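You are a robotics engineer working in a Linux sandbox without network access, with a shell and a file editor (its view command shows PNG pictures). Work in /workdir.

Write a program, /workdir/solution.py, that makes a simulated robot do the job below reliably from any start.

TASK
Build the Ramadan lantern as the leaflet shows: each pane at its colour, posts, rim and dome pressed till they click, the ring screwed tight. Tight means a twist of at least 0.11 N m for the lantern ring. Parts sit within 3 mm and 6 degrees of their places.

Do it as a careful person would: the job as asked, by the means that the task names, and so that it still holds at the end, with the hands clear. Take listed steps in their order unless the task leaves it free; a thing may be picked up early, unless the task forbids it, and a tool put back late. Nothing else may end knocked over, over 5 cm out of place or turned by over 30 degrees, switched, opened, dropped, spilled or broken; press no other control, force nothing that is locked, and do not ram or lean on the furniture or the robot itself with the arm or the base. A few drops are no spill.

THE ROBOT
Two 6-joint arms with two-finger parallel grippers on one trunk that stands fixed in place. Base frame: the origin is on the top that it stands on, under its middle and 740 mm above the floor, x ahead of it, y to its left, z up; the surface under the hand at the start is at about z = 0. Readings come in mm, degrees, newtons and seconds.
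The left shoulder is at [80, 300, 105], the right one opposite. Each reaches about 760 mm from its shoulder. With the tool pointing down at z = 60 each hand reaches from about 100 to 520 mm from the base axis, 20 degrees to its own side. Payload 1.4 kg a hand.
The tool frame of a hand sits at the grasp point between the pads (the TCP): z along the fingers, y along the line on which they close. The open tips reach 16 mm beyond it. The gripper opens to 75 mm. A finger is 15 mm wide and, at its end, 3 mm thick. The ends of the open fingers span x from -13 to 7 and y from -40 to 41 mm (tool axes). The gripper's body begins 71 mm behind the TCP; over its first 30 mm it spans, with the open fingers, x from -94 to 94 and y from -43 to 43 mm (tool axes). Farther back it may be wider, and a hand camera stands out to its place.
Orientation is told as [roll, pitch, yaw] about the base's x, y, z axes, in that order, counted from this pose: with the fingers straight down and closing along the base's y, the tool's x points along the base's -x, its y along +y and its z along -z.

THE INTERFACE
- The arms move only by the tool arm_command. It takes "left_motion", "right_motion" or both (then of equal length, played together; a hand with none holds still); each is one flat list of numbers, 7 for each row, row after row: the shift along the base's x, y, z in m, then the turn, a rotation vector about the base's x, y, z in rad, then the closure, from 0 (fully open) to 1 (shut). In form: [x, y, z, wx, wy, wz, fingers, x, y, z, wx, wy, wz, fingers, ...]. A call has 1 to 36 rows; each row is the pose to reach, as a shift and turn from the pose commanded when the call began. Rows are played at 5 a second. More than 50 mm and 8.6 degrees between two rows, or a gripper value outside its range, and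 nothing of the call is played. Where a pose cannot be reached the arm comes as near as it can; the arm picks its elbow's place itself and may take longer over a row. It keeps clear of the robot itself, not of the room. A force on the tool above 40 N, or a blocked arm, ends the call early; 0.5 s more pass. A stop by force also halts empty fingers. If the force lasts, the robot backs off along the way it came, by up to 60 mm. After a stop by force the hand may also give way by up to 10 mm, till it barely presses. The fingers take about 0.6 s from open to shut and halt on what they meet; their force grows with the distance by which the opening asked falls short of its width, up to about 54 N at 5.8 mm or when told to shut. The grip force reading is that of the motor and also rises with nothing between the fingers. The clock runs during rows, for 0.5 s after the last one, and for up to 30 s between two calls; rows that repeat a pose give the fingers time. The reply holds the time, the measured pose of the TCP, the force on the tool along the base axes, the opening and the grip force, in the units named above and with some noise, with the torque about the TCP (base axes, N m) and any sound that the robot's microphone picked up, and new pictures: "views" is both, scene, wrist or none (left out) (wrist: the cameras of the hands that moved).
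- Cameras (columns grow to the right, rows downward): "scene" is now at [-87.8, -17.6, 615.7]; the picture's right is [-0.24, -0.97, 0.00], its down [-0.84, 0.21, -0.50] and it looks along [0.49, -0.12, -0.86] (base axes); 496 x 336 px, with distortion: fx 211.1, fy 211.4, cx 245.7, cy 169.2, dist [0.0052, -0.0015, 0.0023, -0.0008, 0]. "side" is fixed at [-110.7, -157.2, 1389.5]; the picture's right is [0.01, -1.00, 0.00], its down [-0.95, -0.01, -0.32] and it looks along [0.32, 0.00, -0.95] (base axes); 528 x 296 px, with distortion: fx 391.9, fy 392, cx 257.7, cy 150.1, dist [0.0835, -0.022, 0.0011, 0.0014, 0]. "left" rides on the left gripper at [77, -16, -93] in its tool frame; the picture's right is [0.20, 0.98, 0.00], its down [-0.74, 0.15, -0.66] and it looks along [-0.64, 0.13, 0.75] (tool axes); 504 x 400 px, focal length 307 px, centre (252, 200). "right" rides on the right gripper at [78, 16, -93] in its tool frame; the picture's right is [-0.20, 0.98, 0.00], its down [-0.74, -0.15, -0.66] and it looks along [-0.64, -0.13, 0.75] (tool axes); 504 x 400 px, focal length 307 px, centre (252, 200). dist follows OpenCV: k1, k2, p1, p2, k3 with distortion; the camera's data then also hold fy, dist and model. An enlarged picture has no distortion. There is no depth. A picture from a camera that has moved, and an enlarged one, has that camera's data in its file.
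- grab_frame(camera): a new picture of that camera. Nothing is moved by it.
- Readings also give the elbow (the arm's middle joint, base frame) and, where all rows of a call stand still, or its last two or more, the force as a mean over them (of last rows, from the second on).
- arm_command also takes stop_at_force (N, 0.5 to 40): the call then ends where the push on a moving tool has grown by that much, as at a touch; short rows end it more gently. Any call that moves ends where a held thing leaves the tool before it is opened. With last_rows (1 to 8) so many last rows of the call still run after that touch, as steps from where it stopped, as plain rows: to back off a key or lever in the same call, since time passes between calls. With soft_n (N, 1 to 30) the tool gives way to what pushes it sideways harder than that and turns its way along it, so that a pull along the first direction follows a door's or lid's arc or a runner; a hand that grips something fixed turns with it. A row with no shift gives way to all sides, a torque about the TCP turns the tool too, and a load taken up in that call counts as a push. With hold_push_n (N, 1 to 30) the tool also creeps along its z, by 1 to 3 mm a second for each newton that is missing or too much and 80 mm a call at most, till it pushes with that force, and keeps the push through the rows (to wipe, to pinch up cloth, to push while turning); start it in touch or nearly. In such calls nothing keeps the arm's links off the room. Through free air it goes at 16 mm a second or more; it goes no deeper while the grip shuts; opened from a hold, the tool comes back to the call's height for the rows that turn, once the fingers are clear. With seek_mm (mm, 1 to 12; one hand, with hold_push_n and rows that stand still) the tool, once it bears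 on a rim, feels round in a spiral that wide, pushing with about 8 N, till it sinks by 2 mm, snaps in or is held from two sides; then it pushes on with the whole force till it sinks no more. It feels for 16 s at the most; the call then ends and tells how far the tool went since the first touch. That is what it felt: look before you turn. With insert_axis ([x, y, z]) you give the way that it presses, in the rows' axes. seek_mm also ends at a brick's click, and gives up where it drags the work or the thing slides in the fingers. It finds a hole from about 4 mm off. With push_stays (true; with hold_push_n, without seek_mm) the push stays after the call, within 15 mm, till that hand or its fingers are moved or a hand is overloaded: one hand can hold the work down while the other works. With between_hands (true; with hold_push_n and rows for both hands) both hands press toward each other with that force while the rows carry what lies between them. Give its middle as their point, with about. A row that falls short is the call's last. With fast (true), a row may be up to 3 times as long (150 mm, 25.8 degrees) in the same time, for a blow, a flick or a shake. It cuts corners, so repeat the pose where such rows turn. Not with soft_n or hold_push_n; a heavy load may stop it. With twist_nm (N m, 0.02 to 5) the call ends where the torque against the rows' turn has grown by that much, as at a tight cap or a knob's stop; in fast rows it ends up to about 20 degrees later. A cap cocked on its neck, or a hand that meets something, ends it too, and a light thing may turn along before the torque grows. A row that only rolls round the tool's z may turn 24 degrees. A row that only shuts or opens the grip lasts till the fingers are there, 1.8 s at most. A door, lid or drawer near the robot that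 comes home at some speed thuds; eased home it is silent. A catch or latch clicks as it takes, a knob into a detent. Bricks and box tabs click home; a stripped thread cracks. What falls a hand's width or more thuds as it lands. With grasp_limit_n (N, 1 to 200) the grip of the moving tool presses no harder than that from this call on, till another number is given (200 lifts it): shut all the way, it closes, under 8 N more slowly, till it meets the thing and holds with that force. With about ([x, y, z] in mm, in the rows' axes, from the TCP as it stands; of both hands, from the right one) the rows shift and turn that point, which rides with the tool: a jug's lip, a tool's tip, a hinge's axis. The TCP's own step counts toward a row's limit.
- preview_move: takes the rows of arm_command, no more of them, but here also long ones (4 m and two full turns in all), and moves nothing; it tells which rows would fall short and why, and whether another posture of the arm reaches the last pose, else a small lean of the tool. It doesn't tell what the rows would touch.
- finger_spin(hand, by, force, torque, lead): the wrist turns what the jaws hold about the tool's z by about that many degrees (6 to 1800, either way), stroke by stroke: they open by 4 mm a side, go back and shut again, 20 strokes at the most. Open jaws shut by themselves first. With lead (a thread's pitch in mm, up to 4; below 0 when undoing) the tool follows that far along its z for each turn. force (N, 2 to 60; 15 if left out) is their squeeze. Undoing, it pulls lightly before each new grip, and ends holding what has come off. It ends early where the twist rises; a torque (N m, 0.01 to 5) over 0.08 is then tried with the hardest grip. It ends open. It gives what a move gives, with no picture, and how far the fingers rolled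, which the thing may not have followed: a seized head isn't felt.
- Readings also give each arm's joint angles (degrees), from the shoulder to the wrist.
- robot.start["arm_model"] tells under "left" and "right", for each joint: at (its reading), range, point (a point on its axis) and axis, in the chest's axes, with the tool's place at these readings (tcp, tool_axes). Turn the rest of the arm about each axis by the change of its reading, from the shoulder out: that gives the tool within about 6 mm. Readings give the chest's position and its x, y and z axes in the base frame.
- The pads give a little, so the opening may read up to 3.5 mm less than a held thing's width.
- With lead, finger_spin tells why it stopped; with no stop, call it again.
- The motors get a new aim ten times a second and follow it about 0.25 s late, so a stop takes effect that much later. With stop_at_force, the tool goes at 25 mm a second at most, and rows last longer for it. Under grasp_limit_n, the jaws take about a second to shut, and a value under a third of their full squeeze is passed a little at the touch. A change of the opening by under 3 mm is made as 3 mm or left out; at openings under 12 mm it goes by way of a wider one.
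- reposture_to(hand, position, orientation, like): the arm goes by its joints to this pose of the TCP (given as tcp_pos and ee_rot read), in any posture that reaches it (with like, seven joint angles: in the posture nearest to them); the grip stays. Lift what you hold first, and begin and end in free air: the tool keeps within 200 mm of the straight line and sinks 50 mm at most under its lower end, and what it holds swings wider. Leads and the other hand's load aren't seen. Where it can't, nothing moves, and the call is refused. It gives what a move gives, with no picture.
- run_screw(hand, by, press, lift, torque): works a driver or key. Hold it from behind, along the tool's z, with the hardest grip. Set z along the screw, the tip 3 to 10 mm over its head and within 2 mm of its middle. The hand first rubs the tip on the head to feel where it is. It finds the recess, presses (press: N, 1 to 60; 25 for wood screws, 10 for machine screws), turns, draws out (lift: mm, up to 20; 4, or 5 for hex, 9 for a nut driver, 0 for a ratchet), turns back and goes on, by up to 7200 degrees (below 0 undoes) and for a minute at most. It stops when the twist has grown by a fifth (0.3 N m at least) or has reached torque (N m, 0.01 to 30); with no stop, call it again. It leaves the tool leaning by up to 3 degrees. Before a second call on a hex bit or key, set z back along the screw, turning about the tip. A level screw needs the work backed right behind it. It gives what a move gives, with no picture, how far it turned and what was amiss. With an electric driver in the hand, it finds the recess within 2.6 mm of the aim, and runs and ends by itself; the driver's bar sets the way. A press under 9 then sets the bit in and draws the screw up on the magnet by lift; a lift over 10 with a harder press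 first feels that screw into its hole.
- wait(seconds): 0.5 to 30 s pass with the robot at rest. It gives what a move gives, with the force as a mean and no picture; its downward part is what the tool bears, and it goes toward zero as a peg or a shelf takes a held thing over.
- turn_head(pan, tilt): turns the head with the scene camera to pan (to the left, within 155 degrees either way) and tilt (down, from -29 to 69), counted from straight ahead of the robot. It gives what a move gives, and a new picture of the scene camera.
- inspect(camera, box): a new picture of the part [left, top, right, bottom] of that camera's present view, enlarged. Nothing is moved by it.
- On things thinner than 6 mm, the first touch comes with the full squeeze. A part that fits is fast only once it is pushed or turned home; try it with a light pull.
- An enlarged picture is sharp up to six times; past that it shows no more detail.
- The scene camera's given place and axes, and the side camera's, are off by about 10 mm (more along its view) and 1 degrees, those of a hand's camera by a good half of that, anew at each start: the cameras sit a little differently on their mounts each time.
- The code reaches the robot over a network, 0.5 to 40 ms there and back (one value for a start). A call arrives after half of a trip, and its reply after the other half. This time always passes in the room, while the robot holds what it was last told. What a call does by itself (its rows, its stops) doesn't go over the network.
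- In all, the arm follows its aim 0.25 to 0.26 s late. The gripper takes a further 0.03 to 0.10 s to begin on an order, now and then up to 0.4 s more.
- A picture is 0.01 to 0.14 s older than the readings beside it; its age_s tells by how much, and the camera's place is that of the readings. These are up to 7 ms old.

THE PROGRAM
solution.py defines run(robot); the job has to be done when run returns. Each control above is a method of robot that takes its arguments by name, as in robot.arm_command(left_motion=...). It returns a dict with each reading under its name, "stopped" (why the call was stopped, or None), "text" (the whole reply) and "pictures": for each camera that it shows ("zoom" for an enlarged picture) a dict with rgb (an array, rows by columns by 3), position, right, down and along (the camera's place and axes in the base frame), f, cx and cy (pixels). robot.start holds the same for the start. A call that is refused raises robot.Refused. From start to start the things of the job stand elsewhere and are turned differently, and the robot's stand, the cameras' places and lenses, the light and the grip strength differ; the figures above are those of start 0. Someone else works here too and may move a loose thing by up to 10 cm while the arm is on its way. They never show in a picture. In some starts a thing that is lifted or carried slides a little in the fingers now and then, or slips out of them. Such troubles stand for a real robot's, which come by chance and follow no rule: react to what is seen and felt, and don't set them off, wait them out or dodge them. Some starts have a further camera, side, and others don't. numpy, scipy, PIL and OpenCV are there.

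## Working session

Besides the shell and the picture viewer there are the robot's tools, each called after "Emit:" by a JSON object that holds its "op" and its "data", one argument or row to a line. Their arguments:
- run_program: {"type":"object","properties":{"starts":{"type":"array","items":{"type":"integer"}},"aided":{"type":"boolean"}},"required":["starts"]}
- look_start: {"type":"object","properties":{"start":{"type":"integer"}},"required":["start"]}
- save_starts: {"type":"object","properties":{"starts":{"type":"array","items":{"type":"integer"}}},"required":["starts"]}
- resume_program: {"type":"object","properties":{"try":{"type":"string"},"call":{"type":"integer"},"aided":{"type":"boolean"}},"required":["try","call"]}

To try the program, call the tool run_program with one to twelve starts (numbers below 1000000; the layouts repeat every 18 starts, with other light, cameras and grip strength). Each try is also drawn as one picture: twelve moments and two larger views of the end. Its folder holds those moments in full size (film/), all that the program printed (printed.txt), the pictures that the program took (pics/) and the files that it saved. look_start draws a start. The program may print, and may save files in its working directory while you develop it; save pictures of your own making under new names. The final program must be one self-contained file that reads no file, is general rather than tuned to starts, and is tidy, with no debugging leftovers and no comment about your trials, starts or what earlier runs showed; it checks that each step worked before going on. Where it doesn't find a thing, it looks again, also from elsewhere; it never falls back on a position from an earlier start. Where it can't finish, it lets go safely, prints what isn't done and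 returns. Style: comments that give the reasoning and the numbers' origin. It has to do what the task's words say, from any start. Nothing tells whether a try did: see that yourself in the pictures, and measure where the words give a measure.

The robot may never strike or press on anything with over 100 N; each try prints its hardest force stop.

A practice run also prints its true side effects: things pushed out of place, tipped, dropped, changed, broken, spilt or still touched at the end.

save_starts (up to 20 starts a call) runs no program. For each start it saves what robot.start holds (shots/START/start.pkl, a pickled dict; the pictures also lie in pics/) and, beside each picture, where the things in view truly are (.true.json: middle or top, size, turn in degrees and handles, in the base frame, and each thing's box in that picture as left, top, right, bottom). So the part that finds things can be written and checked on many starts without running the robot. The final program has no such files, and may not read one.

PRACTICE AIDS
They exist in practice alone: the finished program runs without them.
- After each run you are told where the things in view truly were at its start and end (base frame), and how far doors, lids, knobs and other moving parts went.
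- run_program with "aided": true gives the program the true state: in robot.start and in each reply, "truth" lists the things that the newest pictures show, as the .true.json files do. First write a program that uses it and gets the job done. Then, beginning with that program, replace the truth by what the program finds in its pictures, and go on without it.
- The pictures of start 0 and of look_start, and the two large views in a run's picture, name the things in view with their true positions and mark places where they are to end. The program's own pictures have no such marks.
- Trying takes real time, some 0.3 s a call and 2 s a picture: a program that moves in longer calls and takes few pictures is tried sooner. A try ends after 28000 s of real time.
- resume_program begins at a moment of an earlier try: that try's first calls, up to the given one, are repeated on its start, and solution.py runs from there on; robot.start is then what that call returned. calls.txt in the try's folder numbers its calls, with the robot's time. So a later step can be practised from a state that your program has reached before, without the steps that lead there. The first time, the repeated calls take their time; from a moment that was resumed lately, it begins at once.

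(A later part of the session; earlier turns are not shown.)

```bash
cd /workdir && sed -n 331,640p dev/steps.py
```

```text
        note('collar', force, rim.clicked, sixes(inv(goal) @ arm.T), sunk, arm.force, arm.width)
        if rim.clicked or sunk > 6 + 0.3 * force:       # the joints' flex alone makes it seem to sink 0.3 mm a newton
            break
    arm.relax()
    arm.line(approach(arm.T, 35))
    return arm


def set_rim(cell, rim):
    """The rim is held at one side, so it is only laid on the pins with that grip."""
    arm, seat = fetch(cell, rim, 18)
    bring(arm, shifted(z=18) @ seat)
    for _ in pecks(arm, shifted(z=POST_PIN) @ seat):
        if press(arm, seat, (9,), apply(inv(arm.grip), (3, 0, 12))) or -3.5 < offset(arm, seat)[2] < 4.5:
            break
    let_go(arm, 12)
    confirm(arm if rim.clicked else press_collar(cell, rim), rim)


def set_dome(cell, dome):
    arm, seat = fetch(cell, dome, 20)
    bring(arm, shifted(z=20) @ seat)
    any(press(arm, seat, (12, 20, 27, 34)) for _ in pecks(arm, shifted(z=COLLAR_TOP - RIM_PLATE) @ seat))
    leave(arm, 17)


def set_crown(cell, crown):
    arm, seat = fetch(cell, crown, 30)
    crown.model = crown_model(False)
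    bring(arm, shifted(z=30) @ seat)
    any(lower(arm, seat, 2) for _ in pecks(arm, shifted(z=STUD_TOP - KNOB_TOP) @ seat))
    leave(arm, 16)


def turning_range(arm, ring, grasp, opening):
    """The middle and the width (degrees) of the widest range through which the arm can turn this grasp on the stud."""
    yaws = np.arange(0, 360, 5)
    poses = arm.cell.base.T @ shifted(z=5) @ ring.place @ rz(yaws) @ grasp
    ok = ease(arm, poses, opening, [ring]) + 0.03 * np.abs(ik(arm.hand, poses)[:, 5]) > 9
    runs = [np.cumprod(np.roll(ok, -k)).sum() for k in range(len(yaws))]
    return yaws[np.argmax(runs)] + 2.5 * (max(runs) - 1), 5.0 * (max(runs) - 1)


def set_ring(cell, ring):
    """Hold the ring by its nut, bear on the stud with it and turn till the thread has caught."""
    arm, _ = fetch(cell, ring, 15, rz(np.arange(0, 360, 10)))
    middle, width = turning_range(arm, ring, inv(arm.grip), arm.width)
    note('range', middle, width)
    start, sweep = ring.place @ rz(middle + min(40, width / 2)), min(80, width)
    entry = shifted(z=RING_ENTRY) @ start
    bring(arm, shifted(z=20) @ start)
    for _ in range(6):
        hover(arm, shifted(z=2.5) @ entry)
        arm.line(tool_for(arm, shifted(z=-3) @ entry), step=1.5, touching=True)
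        arm.line(tool_for(arm, shifted(z=-3) @ entry), step=0.5, push=downward(arm, 3), touching=True)
        measure(arm, ring)
        off = offset(arm, start)
        note('on stud', off, arm.force)
        if norm(off[:2]) < 4:       # the turning also rubs it toward the middle, where it drops over the stud
            for turned in np.linspace(0, sweep, 5)[1:]:
                height = min(off[2], offset(arm, start)[2]) - 1
                way = [tool_for(arm, shifted(z=height) @ start @ rz(-a)) for a in (turned - sweep / 8, turned)]
                arm.line(*way, step=6, push=downward(arm, 3), touching=True)
            note('turned', offset(arm, start))
        arm.relax()
        # The arm is so soft here that a pull of 1.5 N lifts a ring that has not caught by over 5 mm.
        before = offset(arm, start)[2]
        arm.line(shifted(z=2) @ arm.T, step=1, push=downward(arm, -1.5), touching=True)
        rise = offset(arm, start)[2] - before
        measure(arm, ring)
        off = offset(arm, start)
        note('pulled', rise, off, arm.force)
        arm.relax()
        if rise < 2.5 and norm(off[:2]) < 2.5 and off[2] < RING_ENTRY - 0.5:
            ring.seat = shifted(z=RING_ENTRY - 3) @ start @ rz(off[5])
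            return leave(arm, 30)       # wide enough to pass the loop
        arm.line(shifted(z=max(RING_ENTRY + 5 - off[2], 1)) @ arm.T, step=3)
    raise Trouble("the ring's thread does not catch")


def tighten(cell, ring):
    """Screw the ring down in quarter turns, taking its loop by the faces and by the edges in turn."""
    def tool(yaw):
        return cell.base.T @ shifted(z=height) @ ring.place @ rz(yaw) @ grasp

    def sweep(first, last, **options):
        arm.line(*[tool(yaw) for yaw in np.linspace(first, last, int(abs(first - last) / 8) + 2)[1:]], rest=0, **options)

    def hand_yaw():
        return end + wrap(heading((inv(cell.base.T @ ring.place) @ arm.T @ inv(grasp))[:, 0]) - end)

    def twist():
        return arm.torque[2] + np.cross(arm.T[:3, 3] - ring.T[:3, 3], arm.force)[2] / 1000

    def creep():
        """Go on in small steps. The reading is up to 0.1 N m too high, and rises by 0.016 N m a degree once the
        ring is seated; so 5 degrees past a steady 0.15 N m, the twist is between 0.13 and 0.25 N m."""
        first, firm = hand_yaw(), 0
        for yaw in np.arange(first - 1.5, max(first - 25, end - 4), -1.5):
            arm.line(tool(yaw), step=3, touching=True)
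            firm = firm + 1 if twist() >= 0.15 else 0
            note('creep', yaw, hand_yaw(), twist(), arm.width)
            if arm.width < arm.held_width - 0.5:        # the loop is working its way out of the pads
                return firm > 0
            if firm == 2:
                arm.line(tool(yaw - 5), step=3, touching=True)
                note('final', hand_yaw(), twist(), arm.width)
                return True
        return False

    grasp = held_at((0, 0, RING_LOOP), 60, (0, 0, 10))
    arm = max(cell.arms.values(), key=lambda arm: turning_range(arm, ring, grasp, 60)[1])
    end = turning_range(arm, ring, grasp, 60)[0] - 50
    note('range', arm.hand, turning_range(arm, ring, grasp, 60))
    seat = inv(ring.place) @ ring.seat
    height, yaw = seat[2, 3], heading(seat[:, 0])
    arm.closure = 1 - 60 / FULL_OPENING
    arm.travel(approach(tool(end + 45), 40))
    for stroke in range(48):        # the thread has under 7 turns of 1 mm
        if stroke % 3 == 0:
            found = measure(arm, ring, 0 if stroke else 4)
            if not found.good(0.4):
                ring.holder = None
                raise Trouble('the ring is not seen on its stud')
            seat = inv(cell.base.T @ ring.place) @ found.T
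            # Each picture tells the height to 1.5 mm only, but the thread tells exactly how it changes.
            height, yaw = height + (seat[2, 3] - height) / min(2 + stroke / 3, 5), heading(seat[:, 0])
        begin = end + 8 + (yaw - end - 8) % 90
        if stroke:
            sweep(hand_yaw(), begin, step=14)
        else:
            arm.line(approach(tool(begin), 40), tool(begin))
        arm.fingers(0)
        note('stroke', stroke, height, yaw, begin - end, arm.width, apply(arm.T, (0, 0, 10)) - apply(tool(begin), (0, 0, 10)))
        ring.holder = None
        arm.hold(ring, inv(arm.T) @ cell.base.T @ shifted(z=height) @ ring.place @ rz(yaw))
        try:
            if not (2 < arm.width < 8 or 33 < arm.width < 39):
                raise Trouble('the fingers missed the ring')
            try:
                sweep(begin, end, step=14 if height > 2.5 else 7, touching=True, twist_nm=0.12,
                      push=downward(arm, 1.5 if height > 5 else 0))
                resists = twist() >= 0.15
            except Stopped:
                resists = True
            note('   end', hand_yaw() - end, twist(), arm.force, arm.width, resists)
            tight = resists and creep() and height < 3
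            if arm.push.any():
                arm.relax(1)
        finally:
            turned = begin - hand_yaw()
            height, yaw, arm.held = height - turned / 360, yaw - turned, None
            cell.set_in(ring, cell.base, shifted(z=height) @ ring.place @ rz(yaw))
            arm.fingers(60)
        if tight:
            with contextlib.suppress(Trouble):
                sweep(hand_yaw(), end + 45, step=14)
                arm.line(approach(arm.T, 40))
            return
    raise Trouble('the ring does not get tight')


# ---------------------------------------------------------------- the job

class Part(Thing):
    """A part of the lantern: its place on the base, the step that sets it there, and how it is taken.

    The spare holds are only for moving it on the table. A part that can fall over has a hold across it for that
    case, and then its last rest is the lying one."""

    def __init__(self, name, model, turns, place, step, hold, spare=(), across=None, clicks=False, rests=(np.eye(4),)):
        super().__init__(name, model, turns=turns, rests=rests)
        self.place, self.step, self.hold, self.spare, self.across, self.clicks = place, step, hold, list(spare), across, clicks
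        self.spins = step is set_ring
        self.poor_giver = None      # the arm that has failed to pass it to the other one
        if step is set_pane:        # a pane is the same either way up
            self.alike = np.vstack([self.alike, shifted(z=PANE_HEIGHT) @ ry(180) @ self.alike])

    @property
    def fallen(self):
        return self.across is not None and abs(self.T[2, 2]) < 0.5


def make_parts():
    """All parts in the leaflet's order. The more upright the hand, the stiffer the arm, hence the cost of a tilt."""
    def hold(poses, tilts, *sizes):
        tilts = np.array(tilts, float)
        return Hold(poses(tilts), 0.4 * np.abs(tilts), *sizes)

    def lying(height, width, thickness, leans, yaw=0):
        """The holds from above on a lying part, near its foot. With these leans the other hand has room at its top."""
        def across(leans, rolls):
            depths = thickness / 2 - 0.8 - 5.8 * np.abs(np.sin(np.radians(leans)))      # the fingertips are 11.6 mm wide
            poses = rz(yaw) @ shifted(depths) @ held_at((0, 0, height), 90 + leans, (1.2, 0, TIP)) @ rz(rolls)[:, None]
            return Hold(poses, 0.4 * np.abs(leans), width + 14, width, 2.0)

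        return {'across': across(np.array(leans), [0]), 'spare': [across(np.arange(-24, 25, 12), [0, 180])]}

    rim_foot = BASE_TOP + POST_HEIGHT
    crown_foot = rim_foot + RIM_PLATE + KNOB_TOP
    # Close to a wall there is room for the gripper's body only if the hand leans sideways.
    leans, tilts = np.meshgrid((0, -10, 10, -15, 15, -20, 20, -25, 25), np.arange(0, 51, 10))
    candle = Hold(shifted(z=47) @ rx(leans) @ held_at((0, 0, 0), tilts), 0.3 * tilts + 0.5 * np.abs(leans), 33, 22)
    pane = hold(lambda t: held_at((0, 0, PANE_HEIGHT - 12), t), (15, 20, 25, 30, 35, 40, 50), 22, 4)
    # A post is taken by its pin. Beyond a tilt of 30 degrees the hand's camera no longer shows its foot.
    tilts = np.array([10, 15, 20, 25, 30, 35, 42, 50])
    post = Hold(on_axis(POST_HEIGHT, tilts, 2.8), 0.4 * tilts + np.maximum(tilts - 30, 0), 9, 4.6, 2.0)
    rim = hold(lambda t: np.array([held_at((0, side * COLLAR_OUT, RIM_PLATE + 1.5), t, (7, 0, TIP)) for side in (1, -1)]),
               (10, 20, 30, 40), 16, 2.5)       # by a wall of its collar
    dome = hold(lambda t: rz([0, 20, 40])[:, None] @ on_axis(63, t), (25, 30, 35, 40, 45), 44, 23.8)       # by its knob
    crown = hold(lambda t: on_axis(2.5, t), (30, 35, 40, 45), 54, 34)
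    nut = hold(lambda t: rz(90) @ held_at((0, 0, 6), 90 - t, (2.5, 0, 12.5)), (0, 5, 10, 15, 20), 36, 22.4)
    return [
        Part('candle', CANDLE, 24, shifted(z=WELL_FLOOR), set_candle, candle, rests=[np.eye(4), ry(90)],
             **lying(11, 22, 22, (0, -12, 12))),
        *[Part('pane', pane_model('glass'), 2, None, set_pane, pane, rests=[rx(-90)], **lying(15, 42, 4, (12, 18), 90))
          for _ in range(6)],
        *[Part('post', POST, 24, rz(60 * k) @ shifted(PIN_OUT, 0, BASE_TOP), set_post, post,
               clicks=True, rests=[ry(90)], **lying(32, 11, 11, (0, 12))) for k in range(6)],
        Part('rim', RIM, 6, shifted(z=rim_foot), set_rim, rim, clicks=True),
        Part('dome', dome_model(), 6, shifted(z=rim_foot + RIM_PLATE), set_dome, dome,
             [hold(lambda t: rz([0, 30])[:, None] @ on_axis(65, t), (-10, 0, 12), 44, 23.8)], clicks=True),
        Part('crown', crown_model(True), 24, shifted(z=crown_foot), set_crown, crown, [hold(lambda t: on_axis(3.5, t), (-10, 0, 15), 50, 34)]),
        Part('ring', ring_model(), 2, shifted(z=crown_foot + CROWN_HEIGHT), set_ring, nut,
             [hold(lambda t: shifted(z=6) @ rx(102) @ rz([90, -90])[:, None] @ held_at((0, 0, 0), t, (1, 0, 11)), (-15, 0, 15, 30), 36, 22.4)], rests=[rx(-102)])]


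def survey_room(cell, base):
    """Find the walls and the base, and the errors of the arms and cameras by that and by things far from it."""
    cell.lens['scene'] = cell.call('turn_head', pan=0, tilt=52)['pictures']['scene']
    views = head_views(cell)
    find_room(cell, views, cell.leaflet, 20.0)
    locate(cell, base, views)
    calibrate(cell, base, 4)
    views = head_views(cell)
    find_room(cell, views, cell.leaflet, 15.0)
    for thing in cell.racks + [part for part in cell.parts if part.step is set_dome]:
        cell.park()
        if pick_out(cell, thing, views, thing.rests[:1]):
            calibrate(cell, thing, 2)


def survey_table(cell, base):
    """Find all the rest, and which pane belongs in which slot."""
    views = head_views(cell)
    find_room(cell, views, cell.leaflet, 2.0)
    for thing in cell.racks + sorted((p for p in cell.parts if p.holder is None), key=lambda p: -p.radius):
        locate(cell, thing, views)
    cell.park()
    marks = read_marks(cell)
    for pane, slot in zip(cell.parts_in(cell.racks[0]), match_panes(cell, cell.racks[0], marks)):
        pane.name, pane.model = marks[slot] + ' pane', pane_model(marks[slot])
        pane.place = rz(60 * slot + 30) @ shifted(SLOT_OUT, 0, WELL_FLOOR) @ rz(90)
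    base.model, cell.floor = base_model(marks), 0.0


def set_part(cell, part):
    cell.fitting = part
    if part.holder is not cell.base:
        check_table(cell)
        part.step(cell, part)
    if part.step is set_ring:
        tighten(cell, part)


def furnish(cell):
    cell.parts, cell.leaflet = make_parts(), Thing('leaflet', LEAFLET)
    cell.racks = [Thing('pane rack', PANE_RACK), Thing('post rack', POST_RACK)]
    cell.things += cell.parts + cell.racks + [cell.leaflet]
    for rack, step in zip(cell.racks, (set_pane, set_post)):
        for part, y in zip([p for p in cell.parts if p.step is step], RACK_PLACES):
            part.holder, part.seat = rack, shifted(0, y, RACK_FLOOR)


def in_order(cell):
    """The parts in the leaflet's order. Of panes and posts the far places come first, so that none hides the next one.

    The posts are taken from right to left: the one nearest the leaflet may need its rack pulled, by one of the others."""
    def nearness(place):
        return -norm(apply(cell.base.T, place[:3, 3]) - cell.left.shoulder)

    posts = cell.parts_in(cell.racks[1])
    for post, place in zip(sorted(posts, key=lambda p: p.T[1, 3]), sorted((p.place for p in posts), key=nearness)):
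        post.place = place
    steps = [part.step for part in cell.parts]
    return sorted(cell.parts, key=lambda p: (steps.index(p.step), nearness(p.place)))


def build(cell):
    for arm in cell.arms.values():      # the fingertips may begin just between the tops of the panes
        with contextlib.suppress(Trouble):
            arm.line(shifted(z=20) @ arm.T @ ry(-6))
    for step in (survey_room, survey_table, set_base):
        persist(cell, cell.base, step)
    for part in in_order(cell):
        persist(cell, part, set_part)


def clear_hands(cell):
    """Set down what is still held, and park the arms."""
    with contextlib.suppress(Trouble):
        free_hands(cell)
    for arm in cell.arms.values():
        with contextlib.suppress(Trouble):
            if arm.held:
                set_aside(arm)
        with contextlib.suppress(Trouble):
            arm.park()
```

```bash
cd /workdir && cat dev/arm.py dev/cell.py
```

```text
# ---------------------------------------------------------------- driving a soft arm
# Both figures were read off the arm: the stiffness from how far it trails under a known push, the
# friction from how far a command has to reverse before a joint follows.

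STIFFNESS = np.array([80.0, 80, 80, 10, 10, 10])        # N m per rad
FRICTION = np.array([0.3, 0.5, 0.55, 0.45, 0.42, 0.35])     # degrees
# What is wrong with an arm's readings, as first guess and spread: each joint's offset and play
# (degrees), its flex (degrees per N m), and the camera's seat (mm, degrees).
ERRORS = np.r_[[0.0] * 6, [0.13] * 6, [0, 0.07, 0.03, 0.4, 0.6, 0], [0.0] * 6]
SPREAD = np.r_[[1.5] * 3, [3.0] * 3, [0.08] * 6, [0.01, 0.04, 0.04, 0.2, 0.2, 0.2], [6.0] * 3, [1.0] * 3]
MASSES = ((1, 1.2, (0, 0, 170)), (2, 0.9, (-50, 0, 140)), (3, 0.45, (0, 0, 60)), (5, 0.9, (-35, 0, -110)))


def torques(hand, q, link, point, force):
    """The torque (N m) at each joint from a force (N) on a point of this link."""
    frames = links(hand, q)
    at = frames[link] @ np.r_[point, 1.0]
    return np.stack([np.sum(f[..., :3, axis] * np.cross(at[..., :3] - f[..., :3, 3], force), -1) * (j <= link)
                     for j, (f, axis) in enumerate(zip(frames[:5] + frames[4:5], (2, 1, 1, 1, 0, 2)))], -1) / 1000


def weight_torques(hand, q):
    return sum(torques(hand, q, link, point, -9.81 * mass * Z) for link, mass, point in MASSES)


def misreading(errors, lag, load):
    """True minus read joint angles; lag (-1 to 1) tells to which side each joint's play is taken up."""
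    return errors[:6] - errors[6:12] * lag + errors[12:18] * load


def camera_pose(pic):
    return pose(Rot.from_matrix(np.array([pic['right'], pic['down'], pic['along']]).T).as_matrix(), pic['position'])


class Arm:
    """One arm. All poses and joint angles that go in or come out are true ones, not readings."""

    def __init__(self, cell, hand):
        self.cell, self.hand, self.other = cell, hand, None
        self.errors, self.slack = ERRORS.copy(), 20.0
        self.lag, self.side, self.sag, self.free_sag = np.zeros((4, 6))
        self.closure, self.push, self.shoulder = 0.0, np.zeros(6), np.array([60, 300 * SIDE[hand], 0])
        self.held = self.grip = self.held_width = None      # what it holds, the pose of that in the tool, the opening
        self.manner = None      # the kind of grasp that it holds it with
        self.station = PARKED       # the posture in which it waits while the other arm works
        self.balked = np.zeros((0, 6))      # postures beyond which it would not go
        self.take(cell.robot.start)
        self.aim = fk(hand, self.q)
        self.mount = inv(self.aim) @ camera_pose(cell.robot.start['pictures'][hand])

    def take(self, reply):
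        roll, pitch, yaw = reply[self.hand + '_ee_rot']
        self.q = ik(self.hand, shifted(*reply[self.hand + '_tcp_pos']) @ rz(yaw) @ ry(pitch) @ rx(roll) @ DOWN)
        self.width = float(reply[self.hand + '_width'])
        self.force, self.torque = (np.array(reply.get(self.hand + key, np.zeros(3)), float) for key in ('_contact_force', '_ft_torque'))

    @property
    def joints(self):
        return self.q + misreading(self.errors, self.lag, weight_torques(self.hand, self.q) - self.push)

    @property
    def T(self):
        return fk(self.hand, self.joints)

    def camera(self, joints, errors=None):
        return fk(self.hand, joints) @ self.mount @ small((self.errors if errors is None else errors)[18:])

    def margin(self, joints):
        return margin(joints - self.errors[:6])

    def hold(self, thing, grip):
        self.held, self.grip, self.held_width = thing, grip, self.width

    def load(self):
        return np.c_[apply(self.grip, self.held.skin), np.zeros(len(self.held.skin))] if self.held else None

    def balls(self, joints):
        centres, radii = arm_balls(self.hand, joints, self.width, self.load())
        return centres[0], radii + self.slack

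    def torques(self, wrench, point=(0, 0, 0)):
        """The joint torques that put this force (N) and moment (N m), in base axes, on a point of the tool."""
        force, moment = np.asarray(wrench[:3], float), np.asarray(wrench[3:], float)
        moment = moment + np.cross(self.T[:3, :3] @ point, force) / 1000
        return np.r_[force / 1000, moment] @ jacobian(self.hand, self.joints)

    def wrench(self, point=(0, 0, 0)):
        """The force and moment that the joints' springs now put on a point of the tool, beyond their friction."""
        lead = ik(self.hand, self.aim) - self.q - self.sag - FRICTION * self.side
        return np.linalg.solve(np.array([self.torques(w, point) for w in np.eye(6)]).T, np.radians(lead) * STIFFNESS)

    def relax(self, rows=4, push=np.zeros(6)):
        """Take the push off, or down to this one, where the tool stands."""
        self.follow([self.joints] * rows, push=np.linspace(self.push, push, rows + 1)[1:], touching=True)

    def command(self, motion, **options):
        """Send rows to the arm. Returns None, or why they fell short."""
        reply = self.cell.call('arm_command', **{self.hand + '_motion': motion}, **options)
        if reply['stopped'] or 'out of reach' in reply['text']:
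            # The command has been cut back to somewhere unknown. The force reading tells how far it leads.
            lead = np.degrees(self.torques(-np.r_[self.force, self.torque]) / STIFFNESS) * (not reply['stopped'])
            self.aim, self.push = fk(self.hand, self.q + lead), np.zeros(6)
            return reply['stopped'] or 'out of reach'

    def follow(self, path, push=0.0, rest=2, touching=False, leeway=0.8, **options):
        """Play a path of postures, one to a row.

        The command runs ahead of each joint by its friction and by the sag that was last seen in free air.
        push holds joint torques to exert, for all rows or for each: it is asked for as a lead on the springs."""
        path = np.atleast_2d(path)
        push = np.broadcast_to(push, path.shape)
        sides = [self.side]
        for step in np.diff(np.vstack([self.joints, path]), axis=0):
            sides.append(np.clip(sides[-1] + step / 0.08, -1, 1))
        sides = np.array(sides[1:])
        reads = path - misreading(self.errors, sides, weight_torques(self.hand, path) - push)
        orders = reads + FRICTION * sides + self.sag + np.degrees(push / STIFFNESS)
        orders = np.clip(orders, LIMITS[:, 0] + 0.5, LIMITS[:, 1] - 0.5)
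        rows = [ik(self.hand, self.aim)]
        for order in orders:
            parts = int(stride(self.hand, np.array([rows[-1], order]))[0] / 40) + 1
            rows += list(np.linspace(rows[-1], order, parts + 1)[1:])
        rows = fk(self.hand, np.array(rows[1:] + rows[-1:] * rest))
        before = self.q
        for batch in np.array_split(rows, math.ceil(len(rows) / 36)):
            motion = [float(x) for T in batch for x in
                      (*(T[:3, 3] - self.aim[:3, 3]) / 1000, *turn_between(self.aim, T), self.closure)]
            self.aim = batch[-1]
            why = self.command(motion, **options)
            if why:
                if why == 'out of reach' or 'blocked' in why and not touching:
                    self.balked = np.vstack([self.balked, self.joints])
                raise Stopped('the %s arm fell short: %s' % (self.hand, why))
        # The motors went along the plan, bent so that it ends where they were read; the play trails them.
        went = reads + (self.q - reads[-1]) * np.linspace(0, 1, len(reads) + 1)[1:, None]
        for step in np.diff(np.vstack([before, went]), axis=0):
            self.lag = np.clip(self.lag + step / np.maximum(self.errors[6:12], 0.03), -1, 1)
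        self.side, self.push = sides[-1], push[-1]
        if not touching:
            self.sag = np.clip(orders[-1] - self.q - FRICTION * self.side, self.free_sag - leeway, self.free_sag + leeway)

    def travel(self, goal, parking=False):
        """Go to a posture or pose by a free way, slowly where it is tight and at the way's corners."""
        goal = goal if goal.ndim == 1 else ik(self.hand, goal)
        if self.margin(goal) < 0:
            raise Trouble('the %s arm cannot reach its goal' % self.hand)
        if arms_apart(self, np.linspace(self.joints, goal, 8)[1:]).min() < 25 and not parking:
            self.other.park()
        way, path = route(self, goal), []
        for a, b in zip(way, way[1:]):
            postures, along = leg(self.hand, a, b, 6.0)
            speed = np.minimum(0.6 * clearance(self, postures), 0.7 * np.minimum(along, along[-1] - along))
            rows = np.r_[0, np.cumsum(np.diff(along) / np.clip(speed[1:] + 5, 6, 36))]
            share = np.interp(np.linspace(0, rows[-1], int(rows[-1]) + 2)[1:], rows, np.linspace(0, 1, len(rows)))
            path += list(a + share[:, None] * (b - a))
        self.follow(path, leeway=3.0)
        # Any more than that much sag means that the robot has shifted its command.
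        self.aim, self.free_sag = fk(self.hand, self.q + FRICTION * self.side + self.sag), self.sag

    def park(self):
        if np.abs(self.joints - self.station).max() > 6:
            self.travel(self.station, parking=True)

    def line(self, *goals, step=5.0, push=0.0, **options):
        """Move the tool straight from pose to pose, so many mm to a row, while the push changes evenly."""
        poses = [self.T]
        for goal in goals:
            start = poses[-1]
            shift, spin = goal[:3, 3] - start[:3, 3], turn_between(start, goal)
            n = int(max(norm(shift), 100 * norm(spin)) / step) + 1
            poses += [pose(turn(spin * k / n) @ start[:3, :3], start[:3, 3] + shift * k / n) for k in range(1, n + 1)]
        path = ik(self.hand, np.array(poses[1:]))
        if self.margin(path).min() < -2:
            raise Trouble('the %s arm cannot follow a straight line there' % self.hand)
        self.follow(path, np.linspace(self.push, np.broadcast_to(push, 6), len(path) + 1)[1:], **options)

    def settle(self, goal, point=(0, 0, 0), within=0.8, tries=3):
        """Correct in free air until this point of the tool is where the goal pose has it."""
        for _ in range(tries):
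            if norm(apply(self.T, point) - apply(goal, point)) < within:
                break
            self.line(goal)

    def fingers(self, opening):
        """Set the opening (mm; 0 is the full squeeze) while the arm's command stays as it is."""
        self.closure = float(np.clip(1 - opening / FULL_OPENING, 0, 1))
        self.command([0.0] * 6 + [self.closure])        # such a row waits for the fingers


# ---------------------------------------------------------------- the robot as a whole, and its calibration

MAST = [Piece(None, lathe([(45, 0), (45, 25)], 8), rough=True), Piece(None, block((-22, 22), (-22, 22), (0, 700)), rough=True)]


class Cell:
    """The robot, what it knows of the room, and the pictures by which it has measured its own errors."""

    def __init__(self, robot):
        self.robot, self.things = robot, [Thing('mast', MAST, shifted(-10), 5.0)]
        self.arms = {hand: Arm(self, hand) for hand in SIDE}
        self.left, self.right = self.arms.values()
        self.left.other, self.right.other = self.right, self.left
        self.lens = dict(robot.start['pictures'])
        self.base = Thing('base', base_model(['glass'] * 6), turns=6)
        self.things.append(self.base)
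        self.walls, self.racks, self.parts, self.site = [], [], [], None     # the site is where the base is to stand
        self.fitting = None     # the part that is being built in
        self.floor = 100.0      # until the table has been searched, the hands stay above anything on it
        self.head_error, self.sightings, self.marks = np.zeros(6), [], []

    def obstacles(self):
        return [t for t in self.things + self.walls if t.T is not None and t not in (self.left.held, self.right.held)]

    def nearest_arm(self, thing):
        return min(self.arms.values(), key=lambda arm: norm(thing.T[:3, 3] - arm.shoulder))

    def hand_with(self, thing):
        return next((arm for arm in self.arms.values() if arm.held is thing), None)

    def park(self):
        for arm in self.arms.values():
            arm.park()

    def parts_in(self, holder):
        return [t for t in self.things if t.holder is holder]

    def put(self, thing, T, sure=True):
        """Note where a thing is; what stands in it goes with it."""
        thing.T, thing.anchor = T, T if sure else thing.anchor
        for part in self.parts_in(thing):
            part.T = None if T is None else T @ part.seat

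    def set_in(self, part, holder, seat):
        part.holder, part.seat, part.T = holder, seat, holder.T @ seat

    def whole(self, thing):
        """The model of a thing with all that stands in it."""
        return thing.model + [q.placed(part.seat) for part in self.parts_in(thing) for q in part.model]

    def call(self, control, **arguments):
        try:
            reply = getattr(self.robot, control)(**arguments)
        except self.robot.Refused as refusal:
            raise Trouble('%s was refused: %s' % (control, refusal))
        for arm in self.arms.values() if 'left_tcp_pos' in reply else ():
            arm.take(reply)
            if arm.held:
                arm.held.T = arm.T @ arm.grip
        heard = str(reply.get('heard'))
        if self.fitting and ('snap' in heard or 'pop' in heard):        # a pop is a click coming undone
            self.fitting.clicked = heard.rfind('snap') > heard.rfind('pop')
        return reply

    def camera(self, name):
        if name == 'scene':
            return camera_pose(self.lens[name]) @ small(self.head_error)
        return self.arms[name].camera(self.arms[name].joints)

    def look(self, name, points=None, border=8.0, box=None):
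        """A picture from this camera, enlarged (up to six times) so that it just shows the points."""
        lens = self.lens[name]
        size = np.array(lens['rgb'].shape[1::-1])
        if points is not None:
            d = apply(inv(self.camera(name)), points)
            depth = np.maximum(d[:, 2:], 30.0)
            low = np.clip((lens['f'] * (d[:, :2] - border) / depth).min(0) + (lens['cx'], lens['cy']), 0, size)
            high = np.clip((lens['f'] * (d[:, :2] + border) / depth).max(0) + (lens['cx'], lens['cy']), 0, size)
            half = size * np.clip(((high - low) / size).max(), 1 / 6, 1) / 2
            middle = np.clip((low + high) / 2, half, size - half)
            box = np.r_[middle - half, middle + half]
        box = [int(round(x)) for x in ((0, 0, *size) if box is None else box)]
        pic = self.call('inspect', camera=name, box=box)['pictures']['zoom']
        if name != 'scene':     # the camera's place has more digits than the tool's reading
            arm = self.arms[name]
            arm.q = ik(name, camera_pose(pic) @ inv(arm.mount))
            if arm.held:
                arm.held.T = arm.T @ arm.grip
        blockers = [b for a in self.arms.values()
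                    for b in arm_blockers(a.hand, a.joints, a.width)[-1 if a.hand == name else 0:]]
        view = View(pic, self.camera(name), blockers)
        view.name = name
        view.readings = None if name == 'scene' else (arm.q, arm.lag, weight_torques(name, arm.q) - arm.push)
        return view

    def posed(self, name, readings, errors):
        """Where a camera was at these readings, if the robot has these errors."""
        if name == 'scene':
            return camera_pose(self.lens[name]) @ small(errors[name])
        q, lag, load = readings
        return self.arms[name].camera(q + misreading(errors[name], lag, load), errors[name])

    def sight(self, view, found, mark):
        """Keep a fitted pose for the calibration: that of a numbered flat thing, or (None) of the hand's own fingers."""
        floor = np.r_[[0.3] * 3, [0.001] * 3]
        weights = np.linalg.cholesky(np.linalg.inv(0.3 * found.cov + np.diag(floor ** 2))).T
        self.sightings.append((view.name, view.readings, inv(view.T) @ found.T, weights, mark))

    def calibrate(self):
        """Find the errors of both arms and the head, and the marks' places, that agree best with all sightings."""
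        def unpack(x):
            return {'left': x[:24], 'right': x[24:48], 'scene': x[48:54]}, x[54:].reshape(-1, 3)

        def misfit(x, sighting):
            errors, marks = unpack(x)
            name, readings, seen, weights, mark = sighting
            if mark is None:
                off = inv(self.arms[name].mount @ small(errors[name][18:]) @ seen)
            else:
                off = inv(self.posed(name, readings, errors) @ seen) @ shifted(*marks[mark][:2]) @ rz(marks[mark][2])
            return weights @ (sixes(off) * np.r_[1, 1, 1, np.radians([1, 1, 1])])

        x = np.r_[self.left.errors, self.right.errors, self.head_error, np.ravel(self.marks)]
        guess = np.r_[ERRORS, ERRORS, np.zeros(6), x[54:]]
        spread = np.r_[SPREAD, SPREAD, 8, 8, 15, 1, 1, 1, np.full(len(x) - 54, 1e3)]
        own = {'left': range(24), 'right': range(24, 48), 'scene': range(48, 54)}
        for _ in range(3):
            H, g = np.diag(spread ** -2.0), (guess - x) / spread ** 2
            for sighting in self.sightings:
                mark = sighting[-1]
                used = [*own[sighting[0]], *([] if mark is None else range(54 + 3 * mark, 57 + 3 * mark))]
                r = misfit(x, sighting)
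                J = np.array([misfit(x + 1e-3 * np.eye(len(x))[k], sighting) - r for k in used]).T / 1e-3
                trust = 1 / (1 + r @ r / 100) if len(self.sightings) > 8 else 1.0
                H[np.ix_(used, used)] += trust * J.T @ J
                g[used] -= trust * J.T @ r
            x = x + np.linalg.solve(H, g)
        errors, marks = unpack(x)
        self.left.errors, self.right.errors, self.head_error, self.marks = *errors.values(), list(marks)
        return [norm(misfit(x, sighting)) for sighting in self.sightings]


def measure_fingers(cell, arm):
    """See where the open fingers are in the hand's own camera, which ties that camera to the fingertips."""
    view = cell.look(arm.hand, box=(126, 60, 378, 260))
    view.blockers = []
    model = hand_model(round(arm.width))
    found = fit([view], model, arm.T, 6, 0.5, search=16, reach=5)
    found = fit([view], model, found.T, 3, 0.5)
    if found.good(0.7):
        cell.sight(view, found, None)
    return found.good(0.7)


def sight_mark(cell, view, thing, guess, doubt):
    """Fit the newest mark's thing to a picture, and calibrate afresh with it. Tells whether it was seen."""
    blockers = others(cell, thing)
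    found = fit([view], thing.model, guess, doubt, doubt / 7, doubt, blockers=blockers, reach=7)
    found = fit([view], thing.model, found.T, 10, 3, blockers=blockers)
    if found.good(0.55, 60):
        cell.sight(view, found, len(cell.marks) - 1)
        cell.calibrate()
        cell.put(thing, shifted(*cell.marks[-1][:2]) @ rz(cell.marks[-1][2]))
    note('calib', view.name, thing.name, found.T, found.share, found.count, cell.marks[-1], view=view, items=[(thing.model, found.T)], blockers=blockers)
    return found.good(0.55, 60)


def calibrate_arm(cell, arm, thing, count):
    """Look at a thing from postures as unlike as possible, and learn the arm's errors as the views come in."""
    visited, seen, fresh, fingers = [arm.joints], 0, arm.slack > 0, False
    arm.closure = 0.0
    for _ in range(2 * count):
        choices = viewpoints(arm, apply(thing.T, thing.middle), (115 + thing.radius, 325 + thing.radius))
        if seen >= count or not len(choices):
            break
        unlike = cdist(choices, visited).min(1)
        visited.append(choices[np.argmax(unlike) if seen else np.argmin(np.abs(unlike - 30))])
        with contextlib.suppress(Trouble):
            arm.travel(visited[-1])
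            fingers = fingers or not fresh or measure_fingers(cell, arm)
            doubt = 45.0 if fresh and seen < 3 else 20.0
            seen += sight_mark(cell, cell.look(arm.hand, apply(thing.T, thing.points), doubt), thing, thing.T, doubt)
    if fresh and (seen < 3 or not fingers):
        raise Trouble('the %s hand cannot be calibrated' % arm.hand)
    arm.slack = 0.0


def calibrate(cell, thing, count):
    """Have all three cameras look at a thing that stands flat on the table, each hand's up to so many times."""
    cell.park()
    cell.marks.append(np.r_[thing.T[:2, 3], heading(thing.T[:, 0])])
    try:
        if sight_mark(cell, cell.look('scene', apply(thing.T, thing.points), 30), thing, thing.T, 20.0):
            for arm in cell.arms.values():
                calibrate_arm(cell, arm, thing, count)
        elif thing is cell.base:
            raise Trouble('the base is not where it was')
    except Trouble:
        # The thing may have been moved between two views, which would spoil the sums.
        cell.marks.pop()
        cell.sightings = [s for s in cell.sightings if s[-1] != len(cell.marks)]
        raise
    note('calibrated', np.array(cell.calibrate()), cell.head_error, cell.left.errors[:6], cell.right.errors[:6])
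```

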